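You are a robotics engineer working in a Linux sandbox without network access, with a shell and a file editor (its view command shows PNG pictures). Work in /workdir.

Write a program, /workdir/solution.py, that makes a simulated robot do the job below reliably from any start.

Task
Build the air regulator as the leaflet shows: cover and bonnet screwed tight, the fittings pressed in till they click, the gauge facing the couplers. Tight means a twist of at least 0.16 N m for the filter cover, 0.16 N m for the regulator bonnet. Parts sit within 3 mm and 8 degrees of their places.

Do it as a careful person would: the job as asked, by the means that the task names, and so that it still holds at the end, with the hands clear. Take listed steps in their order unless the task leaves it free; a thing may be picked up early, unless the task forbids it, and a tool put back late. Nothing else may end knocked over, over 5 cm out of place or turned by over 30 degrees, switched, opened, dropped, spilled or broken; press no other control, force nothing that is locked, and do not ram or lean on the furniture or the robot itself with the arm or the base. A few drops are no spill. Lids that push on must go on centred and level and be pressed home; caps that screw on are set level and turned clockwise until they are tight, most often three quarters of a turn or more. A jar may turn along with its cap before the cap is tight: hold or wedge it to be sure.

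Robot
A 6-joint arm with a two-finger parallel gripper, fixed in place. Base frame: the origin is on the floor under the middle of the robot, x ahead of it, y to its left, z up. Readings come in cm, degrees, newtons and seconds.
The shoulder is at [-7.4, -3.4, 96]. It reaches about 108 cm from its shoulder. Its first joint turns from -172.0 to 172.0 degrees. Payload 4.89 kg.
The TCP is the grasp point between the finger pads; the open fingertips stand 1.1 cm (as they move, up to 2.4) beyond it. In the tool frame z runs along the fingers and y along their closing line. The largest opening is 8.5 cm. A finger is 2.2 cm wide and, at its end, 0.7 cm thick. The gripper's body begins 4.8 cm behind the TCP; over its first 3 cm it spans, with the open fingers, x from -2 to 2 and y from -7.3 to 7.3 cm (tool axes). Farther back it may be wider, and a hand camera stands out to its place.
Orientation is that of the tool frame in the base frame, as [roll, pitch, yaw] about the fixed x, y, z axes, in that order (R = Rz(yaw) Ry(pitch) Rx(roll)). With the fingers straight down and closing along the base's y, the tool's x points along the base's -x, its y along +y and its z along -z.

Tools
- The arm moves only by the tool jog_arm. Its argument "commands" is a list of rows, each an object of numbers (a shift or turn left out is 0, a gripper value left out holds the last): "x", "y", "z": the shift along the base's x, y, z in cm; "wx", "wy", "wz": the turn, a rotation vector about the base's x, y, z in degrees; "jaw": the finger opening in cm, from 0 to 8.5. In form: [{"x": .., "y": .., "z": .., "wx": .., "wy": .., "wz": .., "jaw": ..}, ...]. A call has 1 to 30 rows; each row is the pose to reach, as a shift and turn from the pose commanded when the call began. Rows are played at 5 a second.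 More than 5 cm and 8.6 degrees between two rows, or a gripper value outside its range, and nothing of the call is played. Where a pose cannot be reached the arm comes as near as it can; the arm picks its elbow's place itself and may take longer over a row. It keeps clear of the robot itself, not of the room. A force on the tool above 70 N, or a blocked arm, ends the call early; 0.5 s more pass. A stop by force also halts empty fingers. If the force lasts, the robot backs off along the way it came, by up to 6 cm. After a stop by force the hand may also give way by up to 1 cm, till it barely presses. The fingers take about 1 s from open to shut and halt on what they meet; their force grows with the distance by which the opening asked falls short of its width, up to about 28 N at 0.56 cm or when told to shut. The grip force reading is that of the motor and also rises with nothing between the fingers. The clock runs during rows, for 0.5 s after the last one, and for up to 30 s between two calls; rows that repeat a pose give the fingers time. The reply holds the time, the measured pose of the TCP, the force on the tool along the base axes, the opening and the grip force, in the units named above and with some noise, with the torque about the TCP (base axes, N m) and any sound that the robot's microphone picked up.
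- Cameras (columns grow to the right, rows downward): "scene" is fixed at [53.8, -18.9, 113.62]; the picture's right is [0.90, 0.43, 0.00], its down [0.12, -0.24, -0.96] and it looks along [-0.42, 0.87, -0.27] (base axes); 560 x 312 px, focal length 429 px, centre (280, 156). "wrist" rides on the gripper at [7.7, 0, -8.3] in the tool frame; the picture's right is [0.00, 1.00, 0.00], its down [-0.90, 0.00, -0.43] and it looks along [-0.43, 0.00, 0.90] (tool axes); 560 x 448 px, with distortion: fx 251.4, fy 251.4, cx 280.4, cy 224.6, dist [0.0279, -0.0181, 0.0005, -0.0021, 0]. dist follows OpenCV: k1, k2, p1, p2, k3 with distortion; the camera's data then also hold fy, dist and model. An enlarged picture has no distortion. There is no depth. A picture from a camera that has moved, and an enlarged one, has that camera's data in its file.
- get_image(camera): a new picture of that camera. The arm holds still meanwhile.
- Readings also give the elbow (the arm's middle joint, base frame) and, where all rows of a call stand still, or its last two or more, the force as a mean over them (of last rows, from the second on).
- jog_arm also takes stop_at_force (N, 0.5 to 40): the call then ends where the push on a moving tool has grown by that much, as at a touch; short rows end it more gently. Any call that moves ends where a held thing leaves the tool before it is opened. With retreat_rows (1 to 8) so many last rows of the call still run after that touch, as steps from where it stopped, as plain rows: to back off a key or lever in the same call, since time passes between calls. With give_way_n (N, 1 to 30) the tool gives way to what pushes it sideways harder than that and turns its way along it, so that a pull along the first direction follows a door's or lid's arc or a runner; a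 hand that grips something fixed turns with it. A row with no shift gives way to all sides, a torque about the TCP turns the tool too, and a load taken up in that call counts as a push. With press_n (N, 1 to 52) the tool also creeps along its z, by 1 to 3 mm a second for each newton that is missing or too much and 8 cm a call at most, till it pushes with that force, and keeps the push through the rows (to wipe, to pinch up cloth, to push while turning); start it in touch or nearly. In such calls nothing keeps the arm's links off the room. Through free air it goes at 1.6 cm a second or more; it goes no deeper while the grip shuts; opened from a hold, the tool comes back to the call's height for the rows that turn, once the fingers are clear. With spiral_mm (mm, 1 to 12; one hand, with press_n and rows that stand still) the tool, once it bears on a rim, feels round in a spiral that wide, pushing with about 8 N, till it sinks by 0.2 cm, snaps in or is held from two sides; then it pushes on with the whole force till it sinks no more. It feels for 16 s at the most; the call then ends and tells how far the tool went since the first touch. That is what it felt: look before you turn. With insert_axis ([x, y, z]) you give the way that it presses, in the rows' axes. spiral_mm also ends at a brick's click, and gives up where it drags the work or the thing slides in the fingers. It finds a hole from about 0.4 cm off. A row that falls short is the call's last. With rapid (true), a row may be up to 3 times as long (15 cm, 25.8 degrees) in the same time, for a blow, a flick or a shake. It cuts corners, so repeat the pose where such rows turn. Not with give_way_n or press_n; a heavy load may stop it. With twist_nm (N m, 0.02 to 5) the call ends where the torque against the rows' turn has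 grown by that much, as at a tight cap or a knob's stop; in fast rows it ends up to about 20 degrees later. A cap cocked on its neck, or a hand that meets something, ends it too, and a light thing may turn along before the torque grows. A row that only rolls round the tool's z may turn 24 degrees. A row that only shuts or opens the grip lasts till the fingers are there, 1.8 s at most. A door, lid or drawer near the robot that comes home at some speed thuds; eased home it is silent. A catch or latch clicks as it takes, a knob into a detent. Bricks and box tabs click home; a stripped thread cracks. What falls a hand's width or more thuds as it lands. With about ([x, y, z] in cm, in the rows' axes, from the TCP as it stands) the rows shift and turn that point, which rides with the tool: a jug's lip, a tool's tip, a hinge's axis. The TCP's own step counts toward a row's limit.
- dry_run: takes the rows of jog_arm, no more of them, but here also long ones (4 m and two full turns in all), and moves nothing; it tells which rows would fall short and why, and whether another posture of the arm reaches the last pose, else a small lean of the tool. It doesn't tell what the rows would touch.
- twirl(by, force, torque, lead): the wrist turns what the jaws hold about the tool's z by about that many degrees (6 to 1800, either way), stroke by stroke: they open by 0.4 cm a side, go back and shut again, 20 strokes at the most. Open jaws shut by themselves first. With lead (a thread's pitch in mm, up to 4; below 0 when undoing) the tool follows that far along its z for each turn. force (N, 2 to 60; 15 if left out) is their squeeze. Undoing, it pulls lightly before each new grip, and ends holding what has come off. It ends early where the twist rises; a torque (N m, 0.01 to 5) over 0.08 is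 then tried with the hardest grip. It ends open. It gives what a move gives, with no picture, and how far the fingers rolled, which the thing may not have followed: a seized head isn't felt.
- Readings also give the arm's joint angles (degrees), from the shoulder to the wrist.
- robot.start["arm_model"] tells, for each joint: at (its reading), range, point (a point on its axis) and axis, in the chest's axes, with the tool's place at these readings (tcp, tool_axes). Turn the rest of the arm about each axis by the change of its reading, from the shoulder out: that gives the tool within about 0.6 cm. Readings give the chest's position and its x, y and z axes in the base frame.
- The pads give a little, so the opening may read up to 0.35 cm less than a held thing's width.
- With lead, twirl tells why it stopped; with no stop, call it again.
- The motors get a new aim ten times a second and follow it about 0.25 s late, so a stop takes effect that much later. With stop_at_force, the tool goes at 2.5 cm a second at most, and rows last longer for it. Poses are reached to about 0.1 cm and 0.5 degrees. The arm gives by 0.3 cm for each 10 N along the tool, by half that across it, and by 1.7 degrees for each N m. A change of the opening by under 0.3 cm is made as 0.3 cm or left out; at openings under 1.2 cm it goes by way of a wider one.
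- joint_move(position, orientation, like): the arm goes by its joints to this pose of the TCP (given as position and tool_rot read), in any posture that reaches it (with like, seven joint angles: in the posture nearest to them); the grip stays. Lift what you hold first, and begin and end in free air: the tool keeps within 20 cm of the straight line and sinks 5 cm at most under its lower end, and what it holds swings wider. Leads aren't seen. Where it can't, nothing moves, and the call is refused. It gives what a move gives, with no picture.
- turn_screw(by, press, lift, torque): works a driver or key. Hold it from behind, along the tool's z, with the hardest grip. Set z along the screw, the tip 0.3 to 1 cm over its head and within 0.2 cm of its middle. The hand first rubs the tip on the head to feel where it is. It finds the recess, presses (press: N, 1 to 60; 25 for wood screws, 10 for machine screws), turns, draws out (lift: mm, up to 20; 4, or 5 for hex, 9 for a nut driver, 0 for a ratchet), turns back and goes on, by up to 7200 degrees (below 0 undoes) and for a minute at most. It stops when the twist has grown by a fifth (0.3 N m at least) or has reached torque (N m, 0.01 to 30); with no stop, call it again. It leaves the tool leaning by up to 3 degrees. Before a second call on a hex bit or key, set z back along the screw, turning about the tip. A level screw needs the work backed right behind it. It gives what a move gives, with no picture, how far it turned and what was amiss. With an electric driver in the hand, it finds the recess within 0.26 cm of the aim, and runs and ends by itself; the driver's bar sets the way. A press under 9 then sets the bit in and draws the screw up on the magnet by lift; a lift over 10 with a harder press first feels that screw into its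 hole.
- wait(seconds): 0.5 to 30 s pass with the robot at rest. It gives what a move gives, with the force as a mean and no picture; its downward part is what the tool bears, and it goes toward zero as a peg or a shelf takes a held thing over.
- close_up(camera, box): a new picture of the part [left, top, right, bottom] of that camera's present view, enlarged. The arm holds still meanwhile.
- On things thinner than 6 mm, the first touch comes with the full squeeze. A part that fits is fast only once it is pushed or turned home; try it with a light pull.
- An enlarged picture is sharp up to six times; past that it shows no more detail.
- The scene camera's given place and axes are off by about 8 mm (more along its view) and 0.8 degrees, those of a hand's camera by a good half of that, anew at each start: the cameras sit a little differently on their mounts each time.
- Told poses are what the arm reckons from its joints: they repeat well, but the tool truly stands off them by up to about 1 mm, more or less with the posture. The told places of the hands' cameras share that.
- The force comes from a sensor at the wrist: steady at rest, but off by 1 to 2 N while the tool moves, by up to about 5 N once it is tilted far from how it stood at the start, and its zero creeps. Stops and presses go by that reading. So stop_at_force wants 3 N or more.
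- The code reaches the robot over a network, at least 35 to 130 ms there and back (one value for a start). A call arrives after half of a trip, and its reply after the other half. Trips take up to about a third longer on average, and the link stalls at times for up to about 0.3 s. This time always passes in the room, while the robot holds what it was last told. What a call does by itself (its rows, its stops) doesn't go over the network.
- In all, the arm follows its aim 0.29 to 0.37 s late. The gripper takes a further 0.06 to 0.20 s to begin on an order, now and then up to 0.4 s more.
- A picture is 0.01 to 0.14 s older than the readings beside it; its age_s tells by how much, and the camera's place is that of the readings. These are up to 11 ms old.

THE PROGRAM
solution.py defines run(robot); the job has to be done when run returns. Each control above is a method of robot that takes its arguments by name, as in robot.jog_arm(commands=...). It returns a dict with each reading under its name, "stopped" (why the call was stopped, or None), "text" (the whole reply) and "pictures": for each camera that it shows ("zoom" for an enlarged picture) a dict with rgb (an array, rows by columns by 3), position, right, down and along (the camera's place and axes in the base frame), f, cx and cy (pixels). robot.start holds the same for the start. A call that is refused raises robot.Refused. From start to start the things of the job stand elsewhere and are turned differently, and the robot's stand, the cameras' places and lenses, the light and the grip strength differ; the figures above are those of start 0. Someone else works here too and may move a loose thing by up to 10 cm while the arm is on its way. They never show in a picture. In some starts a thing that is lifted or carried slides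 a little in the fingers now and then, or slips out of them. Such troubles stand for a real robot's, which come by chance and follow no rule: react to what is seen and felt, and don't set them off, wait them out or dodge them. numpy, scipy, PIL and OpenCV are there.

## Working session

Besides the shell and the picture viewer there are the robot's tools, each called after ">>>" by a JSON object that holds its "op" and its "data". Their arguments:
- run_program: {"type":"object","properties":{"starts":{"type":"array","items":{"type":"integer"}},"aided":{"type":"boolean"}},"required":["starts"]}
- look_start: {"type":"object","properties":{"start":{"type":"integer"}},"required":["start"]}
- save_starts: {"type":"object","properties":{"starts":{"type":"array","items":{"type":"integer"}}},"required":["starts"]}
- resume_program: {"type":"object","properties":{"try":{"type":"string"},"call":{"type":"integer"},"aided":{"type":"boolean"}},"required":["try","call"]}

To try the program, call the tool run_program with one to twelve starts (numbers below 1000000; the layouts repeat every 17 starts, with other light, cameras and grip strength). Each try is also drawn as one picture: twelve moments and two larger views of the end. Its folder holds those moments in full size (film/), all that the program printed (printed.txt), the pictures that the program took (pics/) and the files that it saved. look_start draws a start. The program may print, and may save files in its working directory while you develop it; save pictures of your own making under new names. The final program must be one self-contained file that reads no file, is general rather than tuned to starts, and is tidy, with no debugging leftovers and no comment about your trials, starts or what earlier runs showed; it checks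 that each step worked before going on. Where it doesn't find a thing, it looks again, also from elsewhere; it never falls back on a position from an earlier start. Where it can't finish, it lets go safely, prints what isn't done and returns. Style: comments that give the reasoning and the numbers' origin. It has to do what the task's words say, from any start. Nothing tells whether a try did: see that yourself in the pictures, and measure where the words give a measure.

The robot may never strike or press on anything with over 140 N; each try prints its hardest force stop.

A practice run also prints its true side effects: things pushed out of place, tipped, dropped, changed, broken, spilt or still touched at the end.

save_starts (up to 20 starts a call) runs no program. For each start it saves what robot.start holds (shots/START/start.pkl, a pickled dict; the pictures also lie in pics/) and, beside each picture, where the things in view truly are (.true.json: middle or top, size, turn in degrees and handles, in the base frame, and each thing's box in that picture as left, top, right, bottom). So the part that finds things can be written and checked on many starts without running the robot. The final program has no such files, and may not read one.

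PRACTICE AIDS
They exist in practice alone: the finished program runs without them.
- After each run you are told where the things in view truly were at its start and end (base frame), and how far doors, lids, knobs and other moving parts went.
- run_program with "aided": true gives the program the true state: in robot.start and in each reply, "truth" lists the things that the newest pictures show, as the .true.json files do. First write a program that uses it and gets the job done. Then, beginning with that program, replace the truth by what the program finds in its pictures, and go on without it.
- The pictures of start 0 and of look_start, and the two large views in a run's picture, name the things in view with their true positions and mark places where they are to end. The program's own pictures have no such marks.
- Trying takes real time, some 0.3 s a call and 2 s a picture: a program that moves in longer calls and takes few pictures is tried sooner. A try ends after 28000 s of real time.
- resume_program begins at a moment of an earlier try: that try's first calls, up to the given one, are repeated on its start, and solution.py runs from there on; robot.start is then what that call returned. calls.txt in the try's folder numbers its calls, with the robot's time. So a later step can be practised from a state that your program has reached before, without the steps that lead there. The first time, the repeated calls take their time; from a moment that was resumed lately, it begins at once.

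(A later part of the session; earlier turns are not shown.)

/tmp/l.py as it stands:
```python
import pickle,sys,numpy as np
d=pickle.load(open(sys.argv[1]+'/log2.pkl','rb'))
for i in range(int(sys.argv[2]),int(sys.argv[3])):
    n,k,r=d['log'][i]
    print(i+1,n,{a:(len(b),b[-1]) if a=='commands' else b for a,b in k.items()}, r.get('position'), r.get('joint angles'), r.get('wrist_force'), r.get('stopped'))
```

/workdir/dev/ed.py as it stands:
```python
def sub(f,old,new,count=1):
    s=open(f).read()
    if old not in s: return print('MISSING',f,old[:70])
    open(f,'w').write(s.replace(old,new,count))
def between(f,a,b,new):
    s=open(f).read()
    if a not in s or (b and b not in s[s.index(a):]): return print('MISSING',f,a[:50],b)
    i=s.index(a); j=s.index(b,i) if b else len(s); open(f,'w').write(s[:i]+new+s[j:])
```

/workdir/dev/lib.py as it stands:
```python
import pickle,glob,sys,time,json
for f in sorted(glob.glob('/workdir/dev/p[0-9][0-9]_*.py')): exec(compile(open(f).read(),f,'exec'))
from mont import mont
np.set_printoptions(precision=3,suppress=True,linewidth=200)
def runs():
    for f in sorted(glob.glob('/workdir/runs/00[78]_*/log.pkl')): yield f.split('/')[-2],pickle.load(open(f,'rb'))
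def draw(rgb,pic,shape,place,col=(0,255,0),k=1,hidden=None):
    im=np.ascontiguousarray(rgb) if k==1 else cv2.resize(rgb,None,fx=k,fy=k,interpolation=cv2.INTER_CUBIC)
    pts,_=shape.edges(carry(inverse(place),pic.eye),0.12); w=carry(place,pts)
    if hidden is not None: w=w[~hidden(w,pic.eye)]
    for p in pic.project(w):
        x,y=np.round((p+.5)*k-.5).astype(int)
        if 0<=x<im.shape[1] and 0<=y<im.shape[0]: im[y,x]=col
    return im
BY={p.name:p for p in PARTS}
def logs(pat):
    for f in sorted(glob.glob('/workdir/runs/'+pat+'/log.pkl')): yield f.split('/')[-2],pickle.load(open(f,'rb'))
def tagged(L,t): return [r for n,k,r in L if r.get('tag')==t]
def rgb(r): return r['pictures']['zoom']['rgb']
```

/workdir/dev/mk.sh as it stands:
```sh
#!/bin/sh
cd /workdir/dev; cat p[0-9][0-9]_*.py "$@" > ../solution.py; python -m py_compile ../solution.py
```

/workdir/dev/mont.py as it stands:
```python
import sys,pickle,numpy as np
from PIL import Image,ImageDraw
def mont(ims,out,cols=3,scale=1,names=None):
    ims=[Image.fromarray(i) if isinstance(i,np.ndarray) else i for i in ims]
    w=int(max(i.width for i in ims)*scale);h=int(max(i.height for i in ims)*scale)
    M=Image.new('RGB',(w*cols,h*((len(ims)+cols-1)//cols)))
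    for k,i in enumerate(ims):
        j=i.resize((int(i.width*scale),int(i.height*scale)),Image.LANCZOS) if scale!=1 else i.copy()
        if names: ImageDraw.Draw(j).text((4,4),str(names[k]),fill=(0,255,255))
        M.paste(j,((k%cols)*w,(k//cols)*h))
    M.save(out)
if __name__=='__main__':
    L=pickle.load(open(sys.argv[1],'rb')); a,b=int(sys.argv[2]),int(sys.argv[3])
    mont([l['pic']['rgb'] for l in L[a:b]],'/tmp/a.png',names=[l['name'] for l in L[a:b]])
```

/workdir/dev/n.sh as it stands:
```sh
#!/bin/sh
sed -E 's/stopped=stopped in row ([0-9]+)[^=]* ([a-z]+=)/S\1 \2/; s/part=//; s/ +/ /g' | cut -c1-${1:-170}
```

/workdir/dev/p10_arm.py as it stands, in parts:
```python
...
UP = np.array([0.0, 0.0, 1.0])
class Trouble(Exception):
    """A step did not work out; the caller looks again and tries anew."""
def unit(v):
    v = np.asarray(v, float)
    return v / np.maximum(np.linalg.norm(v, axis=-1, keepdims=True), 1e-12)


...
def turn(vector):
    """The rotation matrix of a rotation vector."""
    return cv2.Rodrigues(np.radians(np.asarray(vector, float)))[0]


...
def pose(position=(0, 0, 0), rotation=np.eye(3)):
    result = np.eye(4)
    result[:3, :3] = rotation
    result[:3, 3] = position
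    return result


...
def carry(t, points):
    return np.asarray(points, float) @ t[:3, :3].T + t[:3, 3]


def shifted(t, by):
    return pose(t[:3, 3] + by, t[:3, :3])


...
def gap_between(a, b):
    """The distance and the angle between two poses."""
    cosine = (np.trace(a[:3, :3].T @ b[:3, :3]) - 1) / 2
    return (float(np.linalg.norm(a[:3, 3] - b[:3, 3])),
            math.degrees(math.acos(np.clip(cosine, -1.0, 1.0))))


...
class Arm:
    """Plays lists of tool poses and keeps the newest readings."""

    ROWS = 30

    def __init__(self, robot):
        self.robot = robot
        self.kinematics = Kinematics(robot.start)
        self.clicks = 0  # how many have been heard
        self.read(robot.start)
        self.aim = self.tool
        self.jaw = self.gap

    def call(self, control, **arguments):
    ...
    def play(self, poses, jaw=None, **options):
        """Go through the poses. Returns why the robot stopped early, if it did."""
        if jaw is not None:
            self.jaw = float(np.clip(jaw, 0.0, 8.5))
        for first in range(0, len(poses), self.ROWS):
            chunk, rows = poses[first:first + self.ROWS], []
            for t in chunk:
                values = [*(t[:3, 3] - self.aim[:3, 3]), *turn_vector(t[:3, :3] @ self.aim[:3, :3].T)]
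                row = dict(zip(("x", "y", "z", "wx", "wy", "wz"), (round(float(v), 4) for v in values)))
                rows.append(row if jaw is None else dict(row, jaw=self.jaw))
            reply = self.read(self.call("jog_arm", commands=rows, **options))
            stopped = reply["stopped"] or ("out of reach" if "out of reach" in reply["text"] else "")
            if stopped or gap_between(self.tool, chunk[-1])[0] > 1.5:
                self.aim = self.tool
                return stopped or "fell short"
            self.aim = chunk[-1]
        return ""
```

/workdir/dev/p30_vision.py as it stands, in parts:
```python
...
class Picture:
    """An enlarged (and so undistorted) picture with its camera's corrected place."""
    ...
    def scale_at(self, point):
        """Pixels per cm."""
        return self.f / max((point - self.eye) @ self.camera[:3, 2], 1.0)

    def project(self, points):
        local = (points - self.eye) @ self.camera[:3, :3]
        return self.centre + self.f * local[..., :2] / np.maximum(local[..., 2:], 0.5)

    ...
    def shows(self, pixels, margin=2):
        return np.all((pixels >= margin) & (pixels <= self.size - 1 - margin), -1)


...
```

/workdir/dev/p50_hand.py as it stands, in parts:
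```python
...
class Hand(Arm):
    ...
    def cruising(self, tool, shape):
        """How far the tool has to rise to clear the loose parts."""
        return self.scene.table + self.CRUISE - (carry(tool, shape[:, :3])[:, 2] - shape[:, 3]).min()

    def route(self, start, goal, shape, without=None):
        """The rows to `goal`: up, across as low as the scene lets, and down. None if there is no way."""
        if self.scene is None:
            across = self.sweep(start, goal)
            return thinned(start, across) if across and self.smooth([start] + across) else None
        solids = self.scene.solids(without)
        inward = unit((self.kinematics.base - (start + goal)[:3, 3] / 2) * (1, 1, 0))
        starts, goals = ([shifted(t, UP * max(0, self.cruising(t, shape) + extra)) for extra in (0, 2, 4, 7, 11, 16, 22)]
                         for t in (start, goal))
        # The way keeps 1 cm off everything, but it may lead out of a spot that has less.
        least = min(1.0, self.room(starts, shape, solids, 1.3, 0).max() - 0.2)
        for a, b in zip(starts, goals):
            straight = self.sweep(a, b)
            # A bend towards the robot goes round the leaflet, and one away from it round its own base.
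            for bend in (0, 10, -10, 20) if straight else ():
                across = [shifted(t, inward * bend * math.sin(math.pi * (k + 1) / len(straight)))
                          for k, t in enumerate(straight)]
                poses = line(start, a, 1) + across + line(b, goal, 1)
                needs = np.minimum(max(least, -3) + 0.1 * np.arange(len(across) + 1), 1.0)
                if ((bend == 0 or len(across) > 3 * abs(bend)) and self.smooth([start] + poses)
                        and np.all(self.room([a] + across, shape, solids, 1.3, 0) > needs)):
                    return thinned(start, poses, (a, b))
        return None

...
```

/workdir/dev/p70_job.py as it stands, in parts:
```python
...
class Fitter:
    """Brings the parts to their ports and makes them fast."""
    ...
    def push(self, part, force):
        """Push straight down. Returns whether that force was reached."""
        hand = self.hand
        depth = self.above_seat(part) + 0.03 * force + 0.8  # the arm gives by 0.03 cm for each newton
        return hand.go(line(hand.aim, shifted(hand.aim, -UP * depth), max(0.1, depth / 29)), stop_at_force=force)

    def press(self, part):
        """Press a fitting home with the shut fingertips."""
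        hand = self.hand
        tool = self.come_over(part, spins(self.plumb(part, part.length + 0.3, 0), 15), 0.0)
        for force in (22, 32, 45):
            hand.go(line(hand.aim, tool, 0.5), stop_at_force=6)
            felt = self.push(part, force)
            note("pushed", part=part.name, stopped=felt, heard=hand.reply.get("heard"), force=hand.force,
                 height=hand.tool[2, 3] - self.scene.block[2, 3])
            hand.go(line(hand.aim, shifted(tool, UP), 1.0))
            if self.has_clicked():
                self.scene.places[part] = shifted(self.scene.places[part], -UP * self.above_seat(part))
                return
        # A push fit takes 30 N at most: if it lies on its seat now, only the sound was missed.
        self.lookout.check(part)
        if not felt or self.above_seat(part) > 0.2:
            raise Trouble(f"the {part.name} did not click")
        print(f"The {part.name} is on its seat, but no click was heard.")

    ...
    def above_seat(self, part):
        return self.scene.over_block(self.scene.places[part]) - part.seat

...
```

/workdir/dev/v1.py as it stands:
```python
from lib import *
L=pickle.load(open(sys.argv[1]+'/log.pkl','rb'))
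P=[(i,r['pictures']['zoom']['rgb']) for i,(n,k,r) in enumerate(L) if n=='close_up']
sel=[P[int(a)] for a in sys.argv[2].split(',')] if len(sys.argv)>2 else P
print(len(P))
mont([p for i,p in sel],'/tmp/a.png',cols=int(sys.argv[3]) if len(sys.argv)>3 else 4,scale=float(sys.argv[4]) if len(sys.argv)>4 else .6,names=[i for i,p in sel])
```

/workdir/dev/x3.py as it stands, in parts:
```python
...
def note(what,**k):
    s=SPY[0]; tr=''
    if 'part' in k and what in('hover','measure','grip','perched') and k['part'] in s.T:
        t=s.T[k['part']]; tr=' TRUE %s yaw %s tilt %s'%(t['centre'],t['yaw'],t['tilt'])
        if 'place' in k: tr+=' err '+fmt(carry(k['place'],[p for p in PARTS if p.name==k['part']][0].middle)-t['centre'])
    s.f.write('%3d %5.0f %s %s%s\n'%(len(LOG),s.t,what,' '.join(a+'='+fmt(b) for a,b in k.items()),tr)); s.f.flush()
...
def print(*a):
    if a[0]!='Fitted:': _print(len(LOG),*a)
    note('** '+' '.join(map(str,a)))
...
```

```bash
cd /workdir/dev; cat > /tmp/e.py <<'EOF'
from ed import *
sub('p50_hand.py','''        starts, goals = ([shifted(t, UP * max(0, self.cruising(t, shape) + extra)) for extra in (0, 2, 4, 7, 11, 16, 22)]
                         for t in (start, goal))
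''','''        starts, goals = ([shifted(t, UP * max(0, self.cruising(t, shape) + extra))
                          for extra in (0, 2, 4, 7, 11, 16, 22)] for t in (start, goal))
''')
EOF
PYTHONPATH=. python /tmp/e.py
cat > x6.py <<'EOF'

# fault injection: rare paths
ONCE=set()
def once(k):
    if k in ONCE: return False
    ONCE.add(k); note('INJECT',k=k); return True
_screw=Fitter.screw
def screw(self,part):
    _screw(self,part)
    if once(('cock',part.name)):
        self.cocked=part; raise Trouble('fake cocked')
Fitter.screw=screw
_hc=Fitter.has_clicked
DEAF=[False]
Fitter.has_clicked=lambda self: _hc(self) and not DEAF[0]
_inst=Fitter.install
def install(self,part):
    DEAF[0]=part.name in('pressure gauge','hose nipple'); return _inst(self,part)
Fitter.install=install
_aim=Fitter.aim_at_port
FAIL=[0]
def aim(self,planner):
    if self.hand.held.name=='blue coupler' and once('aim'):
        FAIL[0]=1; raise Trouble('fake aim')
    if self.hand.held.name in('yellow coupler','filter element') and once(('aim2',self.hand.held.name)):
        _aim(self,planner); raise Trouble('fake aim 2')
    if self.hand.held.name=='red coupler' and once('blocked'): FAIL[0]=2
    return _aim(self,planner)
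Fitter.aim_at_port=aim
_lay=Fitter.lay_down
def lay(self,tool):
    if FAIL[0]==1: FAIL[0]=0; raise Trouble('fake lay')
    return _lay(self,tool)
Fitter.lay_down=lay
_play=Arm.play
def play(self,poses,jaw=None,**o):
    if FAIL[0]==2 and len(poses)>6:
        FAIL[0]=0; _play(self,poses[:len(poses)*2//3],jaw,**o); self.aim=self.tool; return 'blocked (fake)'
    return _play(self,poses,jaw,**o)
Arm.play=play
EOF
./mk.sh x3.py x6.py
```

```text
(no output)
```

>>> {"op": "run_program", "data": {"starts": [32,42], "aided": true}}

```text
start 32: the program ran to its end; ended at 1291 s after 503 calls; force stops 0; side effects: none; picture: runs/027_start32/film.png
truly, at the start (base frame, cm): filter element middle [48.0, 83.1, 76.0], turned -54.0 degrees; valve plunger middle [61.7, 53.2, 76.5], turned 146.0 degrees; coil spring middle [72.3, 56.4, 75.5], turned -2.0 degrees; hose nipple middle [8.6, 79.7, 74.9], turned -93.0 degrees; red coupler middle [35.5, 87.5, 75.1], turned 16.0 degrees; yellow coupler middle [37.0, 51.2, 75.1], turned 55.0 degrees; blue coupler middle [60.7, 62.0, 75.1], turned -15.0 degrees; safety valve middle [40.8, 79.5, 74.9], turned 81.0 degrees; pressure gauge middle [54.5, 68.7, 75.1], turned -135.0 degrees; filter cover middle [3.8, 82.3, 76.1], turned -104.0 degrees; regulator bonnet middle [71.9, 45.9, 75.9], turned 137.0 degrees; wooden stand middle [54.1, 50.6, 75.1], turned -45.0 degrees
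truly, at the end (base frame, cm): hose nipple middle [8.6, 79.7, 74.9], turned -93.0 degrees; red coupler middle [35.5, 87.5, 75.1], turned 16.0 degrees; yellow coupler middle [37.0, 51.2, 75.1], turned 55.0 degrees; blue coupler middle [60.7, 62.0, 75.1], turned -15.0 degrees; safety valve middle [40.8, 79.5, 74.9], turned 81.0 degrees; pressure gauge middle [44.0, 62.3, 78.9], turned -64.0 degrees; filter cover middle [37.9, 75.0, 79.5], turned -23.0 degrees; regulator bonnet middle [41.0, 68.7, 80.0], turned -117.0 degrees; regulator block middle [39.0, 67.9, 75.9], turned -64.0 degrees; wooden stand middle [54.1, 50.6, 75.1], turned -45.0 degrees; leaflet middle [71.1, 84.5, 87.3], turned -51.0 degrees; wooden stand middle [16.3, 80.8, 75.1], turned -26.0 degrees
39 Trouble: fake aim 2
51 Trouble: the filter element is no longer where it was
123 Trouble: fake cocked
220 Trouble: fake cocked
286 Trouble: jog_arm was refused: 45 is not a number from 0.5 to 40
309 Trouble: jog_arm was refused: 45 is not a number from 0.5 to 40
332 Trouble: jog_arm was refused: 45 is not a number from 0.5 to 40
355 Trouble: jog_arm was refused: 45 is not a number from 0.5 to 40
378 Trouble: jog_arm was refused: 45 is not a number from 0.5 to 40
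401 Trouble: jog_arm was refused: 45 is not a number from 0.5 to 40
424 Trouble: jog_arm was refused: 45 is not a number from 0.5 to 40
447 Trouble: jog_arm was refused: 45 is not a number from 0.5 to 40
470 Trouble: jog_arm was refused: 45 is not a number from 0.5 to 40
493 Trouble: jog_arm was refused: 45 is not a number from 0.5 to 40
493 Stopped: jog_arm was refused: 45 is not a number from 0.5 to 40
493 Not done: pressure gauge, safety valve, hose nipple, blue coupler, yellow coupler, red coupler
cpu 110 calls 493

start 42: the program ran to its end; ended at 1255 s after 462 calls; force stops 0; side effects: none; picture: runs/027_start42/film.png
truly, at the start (base frame, cm): filter element middle [20.7, 75.7, 76.0], turned -17.0 degrees; valve plunger middle [26.2, 68.4, 76.5], turned -56.0 degrees; coil spring middle [57.4, 38.7, 75.5], turned -168.0 degrees; hose nipple middle [26.8, 75.4, 74.9], turned -130.0 degrees; red coupler middle [37.6, 63.8, 75.1], turned -50.0 degrees; yellow coupler middle [37.2, 77.3, 75.1], turned 80.0 degrees; blue coupler middle [32.3, 41.2, 75.1], turned -93.0 degrees; safety valve middle [49.9, 48.3, 74.9], turned -48.0 degrees; pressure gauge middle [22.6, 47.7, 75.1], turned 65.0 degrees; filter cover middle [0.0, 63.1, 76.1], turned 42.0 degrees; regulator bonnet middle [57.7, 50.0, 75.9], turned -160.0 degrees; wooden stand middle [47.0, 36.4, 75.1], turned -45.0 degrees; regulator block middle [32.5, 53.7, 75.9], turned -45.0 degrees; cylinder liner middle [79.2, 12.0, 76.5], turned -45.0 degrees
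truly, at the end (base frame, cm): hose nipple middle [26.8, 75.4, 74.9], turned -130.0 degrees; red coupler middle [37.6, 63.8, 75.1], turned -50.0 degrees; yellow coupler middle [37.2, 77.3, 75.1], turned 80.0 degrees; blue coupler middle [32.3, 41.2, 75.1], turned -93.0 degrees; safety valve middle [49.9, 48.3, 74.9], turned -48.0 degrees; pressure gauge middle [38.8, 49.6, 78.8], turned -48.0 degrees; filter cover middle [29.3, 59.9, 79.5], turned 129.0 degrees; regulator bonnet middle [34.1, 54.7, 80.0], turned -35.0 degrees; regulator block middle [32.4, 53.5, 75.9], turned -48.0 degrees; wooden stand middle [47.0, 36.4, 75.1], turned -45.0 degrees; wooden stand middle [15.2, 68.2, 75.1], turned -45.0 degrees; leaflet middle [54.3, 82.6, 87.3], turned -46.0 degrees
39 Trouble: fake aim 2
98 Trouble: fake cocked
188 Trouble: fake cocked
245 Trouble: jog_arm was refused: 45 is not a number from 0.5 to 40
268 Trouble: jog_arm was refused: 45 is not a number from 0.5 to 40
291 Trouble: jog_arm was refused: 45 is not a number from 0.5 to 40
314 Trouble: jog_arm was refused: 45 is not a number from 0.5 to 40
337 Trouble: jog_arm was refused: 45 is not a number from 0.5 to 40
360 Trouble: jog_arm was refused: 45 is not a number from 0.5 to 40
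383 Trouble: jog_arm was refused: 45 is not a number from 0.5 to 40
406 Trouble: jog_arm was refused: 45 is not a number from 0.5 to 40
429 Trouble: jog_arm was refused: 45 is not a number from 0.5 to 40
452 Trouble: jog_arm was refused: 45 is not a number from 0.5 to 40
452 Stopped: jog_arm was refused: 45 is not a number from 0.5 to 40
452 Not done: pressure gauge, safety valve, hose nipple, blue coupler, yellow coupler, red coupler
cpu 96 calls 452
```

```bash
cd /workdir/dev; sed -i 's/for force in (22, 32, 45):/for force in (22, 32, 40):/' p70_job.py; ./n.sh 170 < ../runs/027_start32/notes.txt | awk '($1>=30 && $1<=62) || ($1>=108 && $1<=142)|| ($1>=208 && $1<=238)' | grep -v " block q" | head -70; ./mk.sh x3.py x6.py
```

```text
 30 59 plan filter element picks=561 score=3.30 lean=-15 bite=2.43 place=@[47.91, 83.21, 74.06] z[0.0, 0.0, 1.0]
 32 65 hover filter element score=0.42 distance=0.11 angle=0.00 place=@[47.84, 83.3, 74.06] z[0.0, 0.0, 1.0] TRUE [48.0, 83.1, 76.0] yaw -54.0 tilt 0 err [-0.16, 0.2, 0.0
 35 71 closed gap=2.36 width=2.40 force=[0.3, 0.0, -0.1]
 36 71 INJECT k=('aim2', 'filter element')
 39 74 grip filter element q=0.91 n=110 TRUE [36.4, 74.1, 82.8] yaw -49.0 tilt 0
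 39 74 slid tip=[-0.03, 0.0, 0.03] angle=0.00
 39 74 ** Trouble: fake aim 2 
 49 91 plan filter element picks=564 score=3.30 lean=-15 bite=2.43 place=@[47.87, 83.18, 74.06] z[0.0, 0.0, 1.0]
 51 97 hover filter element score=-0.00 distance=0.00 angle=0.00 place=@[47.87, 83.18, 74.06] z[0.0, 0.0, 1.0] TRUE [46.5, 89.4, 76.0] yaw -54.0 tilt 0 err [1.37, -6.22, 
 51 97 ** Trouble: the filter element is no longer where it was 
 59 108 plan filter element picks=270 score=3.27 lean=-30 bite=2.28 place=@[46.35, 89.37, 74.06] z[0.0, 0.0, 1.0]
 61 114 hover filter element score=0.56 distance=0.25 angle=0.00 place=@[46.2, 89.57, 74.06] z[0.0, 0.0, 1.0] TRUE [46.5, 89.4, 76.0] yaw -54.0 tilt 0 err [-0.3, 0.17, 0.
113 227 measure filter cover q=0.68 score=0.81 off=[-0.12, -0.14, 0.09] tilt=0.15 yaw=-49.83 TRUE [36.3, 74.2, 79.9] yaw -10.0 tilt 0
116 235 closed gap=4.16 width=4.20 force=[-3.7, -0.3, 1.9]
117 279 twirl rolled=600.00 stopped=None force=[-0.4, -0.5, 0.4] gap=6.16
118 320 twirl rolled=426.00 stopped=the twist at the wrist rose to the torque asked for force=[-0.3, -0.2, 0.6] gap=6.16
123 328 measure filter cover q=0.66 score=0.79 off=[-0.08, -0.1, -0.33] tilt=0.68 yaw=-49.83 TRUE [36.3, 74.2, 79.5] yaw -8.0 tilt 0
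123 328 INJECT k=('cock', 'filter cover')
123 328 ** Trouble: fake cocked 
127 332 measure filter cover q=0.68 score=0.80 off=[-0.06, -0.07, -0.27] tilt=0.62 yaw=-49.83 TRUE [36.3, 74.2, 79.5] yaw -8.0 tilt 0
130 340 closed gap=4.20 width=4.20 force=[-3.3, 0.3, 1.9]
131 404 twirl rolled=-671.00 stopped=None force=[-0.2, -0.5, 0.4] gap=6.16
133 439 twirl rolled=600.00 stopped=None force=[-0.5, 0.3, 0.2] gap=6.16
134 463 twirl rolled=61.00 stopped=the twist at the wrist rose to the torque asked for force=[-0.3, -0.2, 0.2] gap=6.12
139 469 measure filter cover q=0.65 score=0.79 off=[-0.07, -0.12, -0.35] tilt=0.64 yaw=-49.83 TRUE [36.3, 74.2, 79.5] yaw -9.0 tilt 0
139 469 ** Fitted: filter cover 
210 590 measure regulator bonnet q=0.76 score=0.85 off=[-0.08, -0.11, 0.19] tilt=0.85 yaw=-140.01 TRUE [40.7, 68.8, 80.5] yaw -97.0 tilt 0
213 598 closed gap=3.80 width=3.80 force=[-1.6, 2.0, 0.8]
214 640 twirl rolled=600.00 stopped=None force=[-0.5, -0.3, 0.7] gap=5.64
215 689 twirl rolled=481.00 stopped=the twist at the wrist rose to the torque asked for force=[-0.3, -0.4, -0.2] gap=5.56
220 694 measure regulator bonnet q=0.69 score=0.81 off=[0.01, 0.01, -0.09] tilt=0.54 yaw=-140.01 TRUE [40.8, 68.7, 80.0] yaw -111.0 tilt 0
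220 694 INJECT k=('cock', 'regulator bonnet')
220 694 ** Trouble: fake cocked 
224 698 measure regulator bonnet q=0.70 score=0.81 off=[0.03, -0.04, -0.17] tilt=1.20 yaw=-140.02 TRUE [40.8, 68.7, 80.0] yaw -111.0 tilt 0
227 706 closed gap=3.76 width=3.80 force=[-4.1, 0.3, 1.7]
228 770 twirl rolled=-671.00 stopped=None force=[0.0, 0.0, 0.5] gap=5.64
230 804 twirl rolled=600.00 stopped=None force=[-0.1, -0.7, 0.3] gap=5.56
231 829 twirl rolled=61.00 stopped=the twist at the wrist rose to the torque asked for force=[-0.4, -0.5, 0.4] gap=5.64
236 834 measure regulator bonnet q=0.71 score=0.82 off=[-0.01, -0.07, -0.21] tilt=0.78 yaw=-140.02 TRUE [40.8, 68.7, 80.0] yaw -118.0 tilt 0
236 834 ** Fitted: regulator bonnet 
```

>>> {"op": "run_program", "data": {"starts": [42,44], "aided": true}}

```text
start 42: the program ran to its end; ended at 1293 s after 458 calls; force stops 0; side effects: none; picture: runs/028_start42/film.png
truly, at the start (base frame, cm): filter element middle [20.7, 75.7, 76.0], turned -17.0 degrees; valve plunger middle [26.2, 68.4, 76.5], turned -56.0 degrees; coil spring middle [57.4, 38.7, 75.5], turned -168.0 degrees; hose nipple middle [26.8, 75.4, 74.9], turned -130.0 degrees; red coupler middle [37.6, 63.8, 75.1], turned -50.0 degrees; yellow coupler middle [37.2, 77.3, 75.1], turned 80.0 degrees; blue coupler middle [32.3, 41.2, 75.1], turned -93.0 degrees; safety valve middle [49.9, 48.3, 74.9], turned -48.0 degrees; pressure gauge middle [22.6, 47.7, 75.1], turned 65.0 degrees; filter cover middle [0.0, 63.1, 76.1], turned 42.0 degrees; regulator bonnet middle [57.7, 50.0, 75.9], turned -160.0 degrees; wooden stand middle [47.0, 36.4, 75.1], turned -45.0 degrees; regulator block middle [32.5, 53.7, 75.9], turned -45.0 degrees;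 cylinder liner middle [79.2, 12.0, 76.5], turned -45.0 degrees
truly, at the end (base frame, cm): hose nipple middle [24.2, 57.9, 77.9], turned 143.0 degrees; red coupler middle [26.6, 54.5, 78.0], turned -147.0 degrees; yellow coupler middle [29.0, 51.2, 78.0], turned -150.0 degrees; blue coupler middle [31.4, 47.9, 78.0], turned -86.0 degrees; safety valve middle [33.8, 44.6, 78.3], turned -63.0 degrees; pressure gauge middle [37.4, 48.4, 78.9], turned -54.0 degrees; filter cover middle [29.2, 59.8, 79.5], turned 123.0 degrees; regulator bonnet middle [33.3, 54.1, 80.0], turned -85.0 degrees; wooden stand middle [47.0, 36.4, 75.1], turned -45.0 degrees; regulator block middle [31.5, 53.0, 75.9], turned -54.0 degrees; wooden stand middle [15.2, 68.2, 75.1], turned -45.0 degrees; leaflet middle [54.3, 82.6, 87.3], turned -46.0 degrees
39 Trouble: fake aim 2
98 Trouble: fake cocked
191 Trouble: fake cocked
255 The pressure gauge is on its seat, but no click was heard.
320 The hose nipple is on its seat, but no click was heard.
330 Trouble: fake aim
376 Trouble: fake aim 2
421 Trouble: the arm was held up
458 The regulator is built.
cpu 91 calls 458

start 44: the program ran to its end; ended at 1386 s after 530 calls; force stops 0; side effects: none; picture: runs/028_start44/film.png
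truly, at the start (base frame, cm): filter element middle [34.6, 63.8, 76.0], turned 121.0 degrees; valve plunger middle [65.7, 41.9, 76.5], turned -22.0 degrees; coil spring middle [37.4, 72.5, 75.5], turned 109.0 degrees; hose nipple middle [31.2, 77.4, 74.9], turned 48.0 degrees; red coupler middle [10.6, 49.9, 75.1], turned -167.0 degrees; yellow coupler middle [21.8, 47.5, 75.1], turned -158.0 degrees; blue coupler middle [23.7, 40.5, 75.1], turned -173.0 degrees; safety valve middle [25.1, 36.8, 74.9], turned 145.0 degrees; pressure gauge middle [42.0, 57.6, 75.1], turned -169.0 degrees; filter cover middle [16.1, 56.1, 76.1], turned -120.0 degrees; regulator bonnet middle [52.7, 47.0, 75.9], turned -116.0 degrees; wooden stand middle [11.7, 71.8, 75.1], turned -45.0 degrees
truly, at the end (base frame, cm): hose nipple middle [21.0, 61.0, 77.9], turned 139.0 degrees; red coupler middle [23.9, 58.1, 78.0], turned -160.0 degrees; yellow coupler middle [26.8, 55.2, 78.0], turned -157.0 degrees; blue coupler middle [29.7, 52.2, 78.0], turned -180.0 degrees; safety valve middle [32.6, 49.3, 78.3], turned -66.0 degrees; pressure gauge middle [35.6, 53.7, 78.9], turned -45.0 degrees; filter cover middle [25.7, 63.6, 79.5], turned -128.0 degrees; regulator bonnet middle [30.6, 58.7, 80.0], turned -165.0 degrees; wooden stand middle [43.5, 40.0, 75.1], turned -45.0 degrees; regulator block middle [29.0, 57.3, 75.9], turned -45.0 degrees; leaflet middle [53.0, 80.8, 87.3], turned -49.0 degrees; wooden stand middle [11.7, 71.8, 75.1], turned -45.0 degrees
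39 Trouble: fake aim 2
96 Trouble: fake cocked
187 Trouble: fake cocked
249 Trouble: the hand met something on its way
279 The pressure gauge is on its seat, but no click was heard.
371 Trouble: the hand met something on its way
391 The hose nipple is on its seat, but no click was heard.
401 Trouble: fake aim
446 Trouble: fake aim 2
492 Trouble: the arm was held up
530 The regulator is built.
cpu 91 calls 530
```

```bash
cd /workdir/dev; python /tmp/l.py ../runs/028_start44 240 251 | cut -c1-260;  python /tmp/l.py ../runs/028_start44 365 373 | cut -c1-260; python - <<'EOF'
import pickle
d=pickle.load(open('/workdir/runs/028_start44/log2.pkl','rb'))
for i in (249,371): print(d['log'][i-1][2]['text'][:700])
EOF
./n.sh 170 < ../runs/028_start44/notes.txt | awk '($1>=225 && $1<=280) || ($1>=355 && $1<=392)' | grep -v " block q"
```

```text
241 jog_arm {'commands': (13, {'x': 0.0, 'y': 0.0, 'z': -1.2652, 'wx': 0.0, 'wy': 0.0, 'wz': 0.0}), 'stop_at_force': 22} [35.47, 53.74, 84.72] [48.6, 27.3, 0.0, 102.0, 129.2, 89.9, -27.4] [0.2, 0.3, 0.8] stopped in row 13: the force on the tool changed by as m
242 jog_arm {'commands': (2, {'x': 0.0396, 'y': 0.0466, 'z': 1.0769, 'wx': -0.0244, 'wy': -0.097, 'wz': -0.003})} [35.47, 53.84, 85.76] [48.7, 26.5, 0.0, 101.4, 127.8, 89.9, -27.3] [0.2, -0.3, -0.4] None
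243 jog_arm {'commands': (2, {'x': 0.0, 'y': 0.0, 'z': -1.0, 'wx': 0.0, 'wy': 0.0, 'wz': 0.0}), 'stop_at_force': 6} [35.49, 53.74, 84.74] [48.6, 27.3, 0.0, 101.9, 129.1, 89.9, -27.3] [0.8, 0.1, 0.1] None
244 jog_arm {'commands': (16, {'x': 0.0, 'y': 0.0, 'z': -1.5652, 'wx': 0.0, 'wy': 0.0, 'wz': 0.0}), 'stop_at_force': 32} [35.49, 53.75, 84.7] [48.6, 27.4, 0.0, 101.9, 129.2, 89.9, -27.3] [0.0, -0.3, 2.5] stopped in row 16: the force on the tool changed by as m
245 jog_arm {'commands': (2, {'x': 0.0196, 'y': 0.0366, 'z': 1.0969, 'wx': -0.0244, 'wy': -0.097, 'wz': -0.003})} [35.56, 53.87, 85.77] [48.8, 26.6, 0.0, 101.2, 127.9, 90.5, -27.1] [0.2, -0.1, 0.0] None
246 jog_arm {'commands': (2, {'x': 0.0, 'y': 0.0, 'z': -1.0, 'wx': 0.0, 'wy': 0.0, 'wz': 0.0}), 'stop_at_force': 6} [35.57, 53.86, 84.76] [48.8, 27.5, 0.0, 101.7, 129.1, 90.4, -27.1] [0.0, -0.3, 0.5] None
247 jog_arm {'commands': (19, {'x': 0.0, 'y': 0.0, 'z': -1.8052, 'wx': 0.0, 'wy': 0.0, 'wz': 0.0}), 'stop_at_force': 40} [35.57, 53.88, 84.68] [48.9, 27.7, 0.0, 101.7, 129.4, 90.5, -27.1] [-5.7, -7.4, 38.6] None
248 jog_arm {'commands': (2, {'x': -0.0604, 'y': -0.0934, 'z': 1.1169, 'wx': 0.2188, 'wy': 0.4606, 'wz': -0.0034})} [35.59, 53.87, 84.7] [48.6, 27.5, 0.0, 101.8, 129.4, 90.0, -27.3] [0.2, 0.7, 15.4] None
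249 jog_arm {'commands': (6, {'x': -7.4414, 'y': 1.3336, 'z': 12.143, 'wx': 11.4248, 'wy': -3.7, 'wz': -7.6561, 'jaw': 8.5})} [28.03, 55.11, 96.2] [53.8, 12.1, 0.0, 108.1, 131.9, 86.8, -14.0] [0.1, -0.1, -0.7] None
250 jog_arm {'commands': (2, {'x': 0.0, 'y': 0.0, 'z': 7.9514, 'wx': 0.0, 'wy': 0.0, 'wz': 0.0})} [28.04, 55.11, 104.16] [53.8, 7.6, 0.0, 100.8, 120.1, 86.8, -14.0] [-0.4, -0.3, -0.7] None
251 jog_arm {'commands': (6, {'x': 1.0842, 'y': -0.1413, 'z': -6.2115, 'wx': -0.2469, 'wy': -0.259, 'wz': 25.0498, 'jaw': 8.5})} [29.11, 54.93, 97.92] [51.0, 11.6, 0.0, 104.9, 125.5, 82.4, -41.5] [-0.3, -0.1, 0.1] None
366 jog_arm {'commands': (19, {'x': 0.0, 'y': 0.0, 'z': -1.8742, 'wx': 0.0, 'wy': 0.0, 'wz': 0.0}), 'stop_at_force': 32} [20.98, 60.99, 82.8] [63.9, 30.6, 0.0, 100.1, 130.7, 90.0, -26.0] [-0.1, -0.3, 2.7] stopped in row 19: the force on the tool changed by as 
367 jog_arm {'commands': (2, {'x': -0.0168, 'y': 0.0462, 'z': 1.4059, 'wx': -0.0, 'wy': -0.0, 'wz': 0.0167})} [20.86, 61.08, 84.15] [64.0, 29.5, 0.0, 99.4, 128.9, 90.0, -25.9] [0.0, 0.3, -0.6] None
368 jog_arm {'commands': (2, {'x': 0.0, 'y': 0.0, 'z': -1.0, 'wx': 0.0, 'wy': 0.0, 'wz': 0.0}), 'stop_at_force': 6} [20.88, 61.05, 83.16] [64.0, 30.4, 0.0, 99.8, 130.1, 90.0, -25.9] [-0.2, 0.0, 0.1] None
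369 jog_arm {'commands': (22, {'x': 0.0, 'y': 0.0, 'z': -2.1142, 'wx': 0.0, 'wy': 0.0, 'wz': 0.0}), 'stop_at_force': 40} [20.87, 61.09, 82.79] [64.0, 30.8, 0.0, 99.9, 130.8, 90.1, -25.9] [-4.0, -8.4, 38.5] None
370 jog_arm {'commands': (2, {'x': 0.0932, 'y': -0.0538, 'z': 1.4159, 'wx': -0.0998, 'wy': 0.1002, 'wz': 0.0168})} [20.88, 61.08, 82.81] [63.9, 30.7, 0.0, 100.0, 130.7, 89.8, -26.0] [-3.4, 1.1, 7.3] None
371 jog_arm {'commands': (1, {'x': 0.0, 'y': 0.0, 'z': 1.7119, 'wx': 0.0, 'wy': 0.0, 'wz': 0.0})} [20.99, 60.98, 84.16] [63.9, 29.4, 0.0, 99.5, 129.0, 90.0, -26.0] [0.2, 0.0, -0.1] None
372 jog_arm {'commands': (2, {'x': 0.0, 'y': 0.0, 'z': 4.7578, 'wx': 0.0, 'wy': 0.0, 'wz': 0.0})} [20.97, 60.97, 88.94] [63.9, 25.6, 0.0, 97.1, 122.7, 90.0, -26.0] [0.1, 0.3, -0.4] None
373 jog_arm {'commands': (6, {'x': 7.0878, 'y': -5.8567, 'z': 9.0221, 'wx': 11.8521, 'wy': -2.2925, 'wz': -21.615, 'jaw': 8.5})} [28.08, 55.08, 97.98] [53.7, 10.9, 0.0, 106.6, 129.0, 86.6, -14.6] [-0.3, 0.5, -0.8] None
time: 877.4
position: [28.03, 55.11, 96.2]
tool_rot: [179.7, 12.2, -111.9]
wrist_force: [0.1, -0.1, -0.7]
mean force: [-0.26, -0.21, -0.4]
wrist_torque: [0.05, 0.03, -0.01]
finger_gap: 8.47
grip_force: 0.0
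joint angles: [53.8, 12.1, 0.0, 108.1, 131.9, 86.8, -14.0]
elbow: [10.72, 7.58, 137.61]
joints allow a turn about the tool's z of: [190.0, -160.0]
chest position: [-0.0, -0.02, 95.99]
chest axes: [[1.0, 0.0, 0.0], [0.0, 1.0, 0.0], [0.0, 0.0, 1.0]]
time: 1108.5
position: [20.99, 60.98, 84.16]
tool_rot: [-180.0, 0.0, -90.1]
wrist_force: [0.2, 0.0, -0.1]
wrist_torque: [0.0, 0.06, -0.02]
finger_gap: 0.0
grip_force: 27.8
joint angles: [63.9, 29.4, 0.0, 99.5, 129.0, 90.0, -26.0]
elbow: [14.6, 19.1, 133.01]
joints allow a turn about the tool's z of: [200.0, -140.0]
chest position: [-0.0, 0.0, 95.99]
chest axes: [[1.0, 0.0, 0.0], [0.0, 1.0, 0.0], [0.0, 0.0, 1.0]]
227 833 measure pressure gauge q=0.57 score=0.71 off=[-0.05, -0.0, -1.51] tilt=0.30 yaw=-20.13 TRUE [35.6, 53.7, 79.0] yaw -66.0 tilt 0
230 840 closed gap=2.18 width=2.20 force=[0.1, 0.3, 0.5]
231 842 turned stopped=None torque=[-0.05, 0.05, 0.0]
232 845 HEARD sound=snap
238 854 measure pressure gauge q=0.56 score=0.71 off=[-0.02, -0.03, -1.59] tilt=0.70 yaw=1.11 TRUE [35.5, 53.7, 78.9] yaw -45.0 tilt 0
241 861 pushed pressure gauge S13 heard=None force=[0.2, 0.3, 0.8] height=7.89
244 867 pushed pressure gauge S16 heard=None force=[0.0, -0.3, 2.5] height=7.87
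247 874 pushed pressure gauge stopped=fell short heard=None force=[-5.7, -7.4, 38.6] height=7.85
249 877 ** Trouble: the hand met something on its way 
254 883 measure pressure gauge q=0.68 score=0.80 off=[-0.03, -0.03, -1.63] tilt=0.41 yaw=0.56 TRUE [35.5, 53.7, 78.9] yaw -45.0 tilt 0
257 890 closed gap=2.18 width=2.20 force=[0.4, 1.0, 0.5]
258 892 turned stopped=None torque=[-0.06, 0.02, 0.16]
265 903 measure pressure gauge q=0.69 score=0.80 off=[-0.01, -0.05, -1.65] tilt=0.46 yaw=0.44 TRUE [35.5, 53.7, 78.9] yaw -45.0 tilt 0
268 910 pushed pressure gauge S13 heard=None force=[0.4, 0.4, 1.4] height=7.89
271 916 pushed pressure gauge S16 heard=None force=[-0.3, -0.1, 2.8] height=7.88
274 923 pushed pressure gauge S18 heard=None force=[-0.3, 0.2, 3.1] height=7.88
279 928 measure pressure gauge q=0.67 score=0.79 off=[0.0, -0.04, -1.62] tilt=0.48 yaw=0.61 TRUE [35.6, 53.7, 78.9] yaw -45.0 tilt 0
279 928 ** The pressure gauge is on its seat, but no click was heard. 
279 928 ** Fitted: pressure gauge 
360 1083 measure hose nipple q=0.56 score=0.73 off=[-0.0, 0.01, -1.29] tilt=0.42 yaw=90.08 TRUE [21.0, 60.9, 78.0] yaw 139.0 tilt 0
363 1092 HEARD sound=snap
363 1092 pushed hose nipple S16 heard=snap force=[0.6, 0.1, 0.1] height=6.00
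366 1099 pushed hose nipple S19 heard=None force=[-0.1, -0.3, 2.7] height=5.97
369 1106 pushed hose nipple stopped=fell short heard=None force=[-4.0, -8.4, 38.5] height=5.96
371 1108 ** Trouble: the hand met something on its way 
376 1114 measure hose nipple q=0.55 score=0.72 off=[-0.01, -0.01, -1.42] tilt=0.49 yaw=90.08 TRUE [21.0, 61.0, 77.9] yaw 139.0 tilt 0
379 1122 pushed hose nipple S15 heard=None force=[0.3, 0.4, 1.2] height=5.96
382 1128 pushed hose nipple S18 heard=None force=[0.2, -0.2, 2.6] height=5.98
385 1136 pushed hose nipple S20 heard=None force=[0.0, -0.2, 3.1] height=5.98
391 1143 measure hose nipple q=0.56 score=0.73 off=[-0.02, -0.02, -1.42] tilt=0.43 yaw=90.08 TRUE [21.0, 61.0, 77.9] yaw 139.0 tilt 0
391 1143 ** The hose nipple is on its seat, but no click was heard. 
391 1143 ** Fitted: hose nipple 
```

```bash
cd /workdir/dev; cat > /tmp/e.py <<'EOF'
from ed import *
sub('p10_arm.py','''    ROWS = 30
''','''    ROWS = 30
    GIVE = 0.045  # cm for each newton: 0.03 in the arm, and half as much again in the fingers
''')
sub('p10_arm.py','''gap_between(self.tool, chunk[-1])[0] > 1.5:''','''gap_between(self.tool, chunk[-1])[0] > 1.5 + self.GIVE * np.linalg.norm(self.force):''')
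sub('p70_job.py','''        depth = self.above_seat(part) + 0.03 * force + 0.8  # the arm gives by 0.03 cm for each newton
''','''        depth = self.above_seat(part) + hand.GIVE * force + 0.7
''')
EOF
PYTHONPATH=. python /tmp/e.py; python final.py; cp ../solution.py v1.py
```

```text
unused local edges eye
unused local edges spacing
never read: ['run']
undefined: set()
2238 lines
```

>>> {"op": "run_program", "data": {"starts": [49]}}

```text
start 49: the program ran to its end; ended at 860 s after 383 calls; force stops 0; side effects: none; picture: runs/029_start49/film.png
truly, at the start (base frame, cm): filter element middle [48.0, 83.1, 76.0], turned -54.0 degrees; valve plunger middle [61.7, 53.2, 76.5], turned 146.0 degrees; coil spring middle [72.3, 56.4, 75.5], turned -2.0 degrees; hose nipple middle [8.6, 79.7, 74.9], turned -93.0 degrees; red coupler middle [35.5, 87.5, 75.1], turned 16.0 degrees; yellow coupler middle [37.0, 51.2, 75.1], turned 55.0 degrees; blue coupler middle [60.7, 62.0, 75.1], turned -15.0 degrees; safety valve middle [40.8, 79.5, 74.9], turned 81.0 degrees; pressure gauge middle [54.5, 68.7, 75.1], turned -135.0 degrees; filter cover middle [3.8, 82.3, 76.1], turned -104.0 degrees; regulator bonnet middle [71.9, 45.9, 75.9], turned 137.0 degrees; wooden stand middle [54.1, 50.6, 75.1], turned -45.0 degrees
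truly, at the end (base frame, cm): hose nipple middle [31.6, 71.5, 77.9], turned -154.0 degrees; red coupler middle [34.5, 68.6, 78.0], turned 170.0 degrees; yellow coupler middle [37.4, 65.7, 78.0], turned -158.0 degrees; blue coupler middle [40.3, 62.8, 78.0], turned -159.0 degrees; safety valve middle [43.2, 60.0, 78.3], turned -45.0 degrees; pressure gauge middle [46.2, 64.3, 78.9], turned -45.0 degrees; filter cover middle [36.3, 74.2, 79.5], turned -106.0 degrees; regulator bonnet middle [41.2, 69.3, 80.0], turned -39.0 degrees; wooden stand middle [54.1, 50.6, 75.1], turned -45.0 degrees; regulator block middle [39.6, 67.9, 75.9], turned -45.0 degrees; leaflet middle [71.1, 84.5, 87.3], turned -51.0 degrees; wooden stand middle [16.3, 80.8, 75.1], turned -26.0 degrees
Fitted: filter element
Trouble: the filter cover slipped out of the fingers
Fitted: filter cover
Fitted: valve plunger
Fitted: coil spring
Fitted: regulator bonnet
Fitted: pressure gauge
Fitted: safety valve
Fitted: hose nipple
Fitted: blue coupler
Fitted: yellow coupler
Fitted: red coupler
The regulator is built.
```

View /workdir/runs/029_start49/film.png

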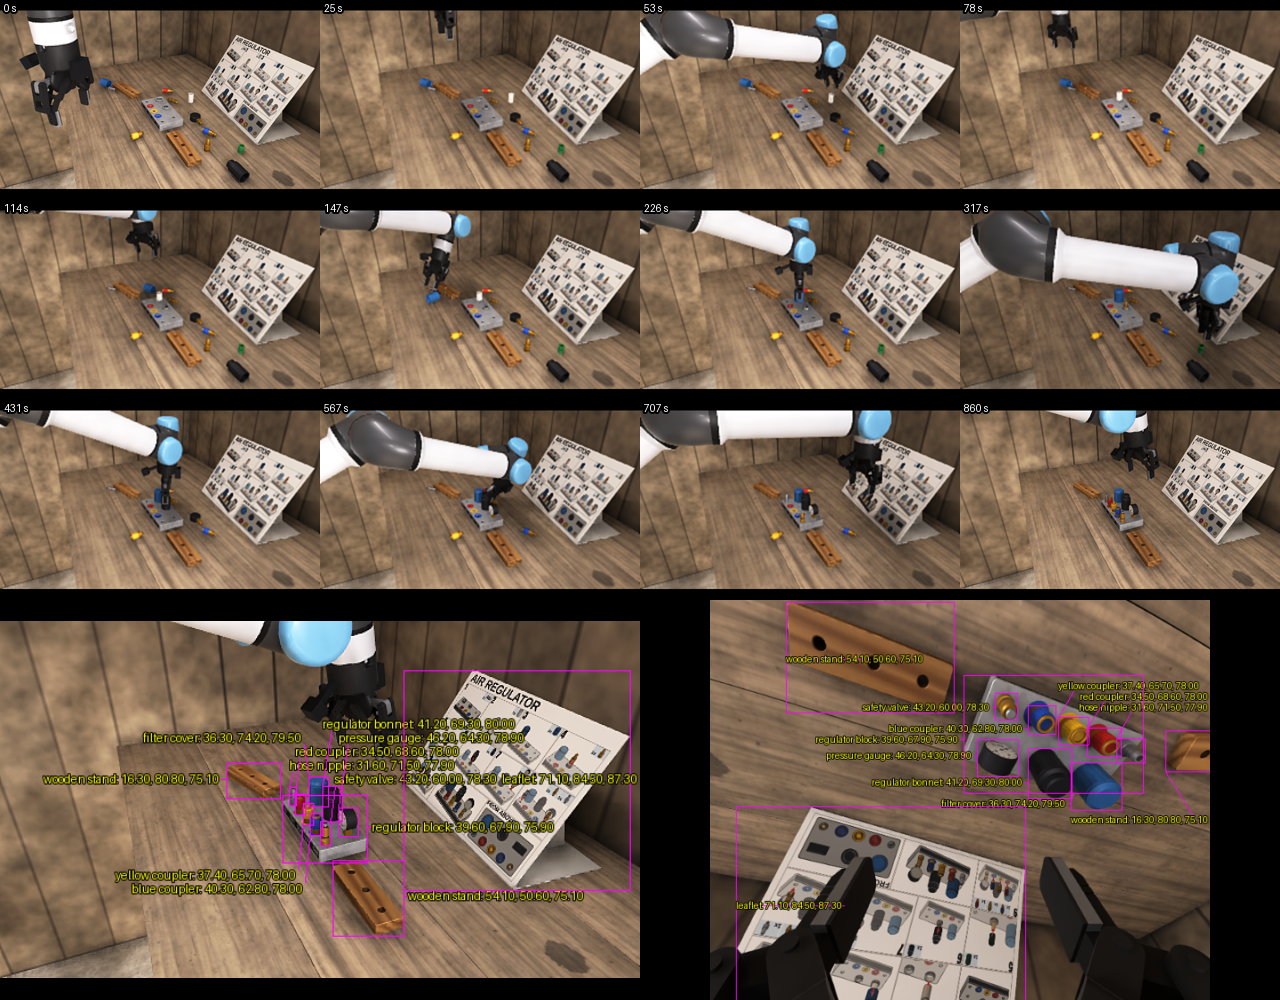

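```bash
cd /workdir/runs/029_start49; ls; ls film; grep -n -i -E "snap|twist|thud|crack" calls.txt | head -30; head -5 calls.txt | cut -c1-200
```

```text
calls.txt
film
film.png
pics
printed.txt
solution.py
00_0s.png
01_25s.png
02_53s.png
03_78s.png
04_114s.png
05_147s.png
06_226s.png
07_317s.png
08_431s.png
09_567s.png
10_707s.png
11_860s.png
1 2.5 s jog_arm
2 2.6 s close_up
3 6.1 s jog_arm
4 6.3 s close_up
5 9.9 s jog_arm
```

```bash
cd /workdir/dev; rm -f /tmp/a.png; python - <<'EOF'
from lib import *
ims=[]
for run in ['026_start42','026_start43','026_start44','026_start45','026_start46','026_start47','026_start48','025_start33','025_start35','025_start36','025_start37','025_start39']:
    d=pickle.load(open('/workdir/runs/%s/log2.pkl'%run,'rb'))
    t=[t for n,k,r in d['log'] for t in (r.get('truth') or []) if t['name']=='leaflet'][0]
    card=pose(t['centre'],turn(UP*t['yaw']))@pose(rotation=turn((-27,0,0)))@pose((0,0,0))
    u,v=np.meshgrid(np.linspace(-22,22,440),np.linspace(16.5,-16.5,330))
    best=None
    shots=[d['start']['pictures']['scene']]+[r['pictures']['zoom'] for n,k,r in d['log'] if n=='close_up']
    P=carry(card,np.dstack([u,0*u-1.5,v]))
    acc=np.zeros((330,440,3),np.uint8); q=np.zeros((330,440))
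    for s in shots[:30]:
        p=Picture(s,np.eye(4) if s is shots[0] else d['correction']); px=p.project(P).astype(np.float32)
        ray=unit(p.eye-card[:3,3]); sc=p.shows(px).mean()**2*p.scale_at(card[:3,3])*max(0,-ray@card[:3,1])
        if best is None or sc>best[0]: best=(sc,cv2.remap(s['rgb'],px,None,cv2.INTER_CUBIC))
    ims.append(best[1])
cv2.imwrite('/tmp/a.png',np.vstack([np.hstack(ims[i:i+4]) for i in (0,4,8)])[...,::-1])
EOF
```

```text
(no output)
```

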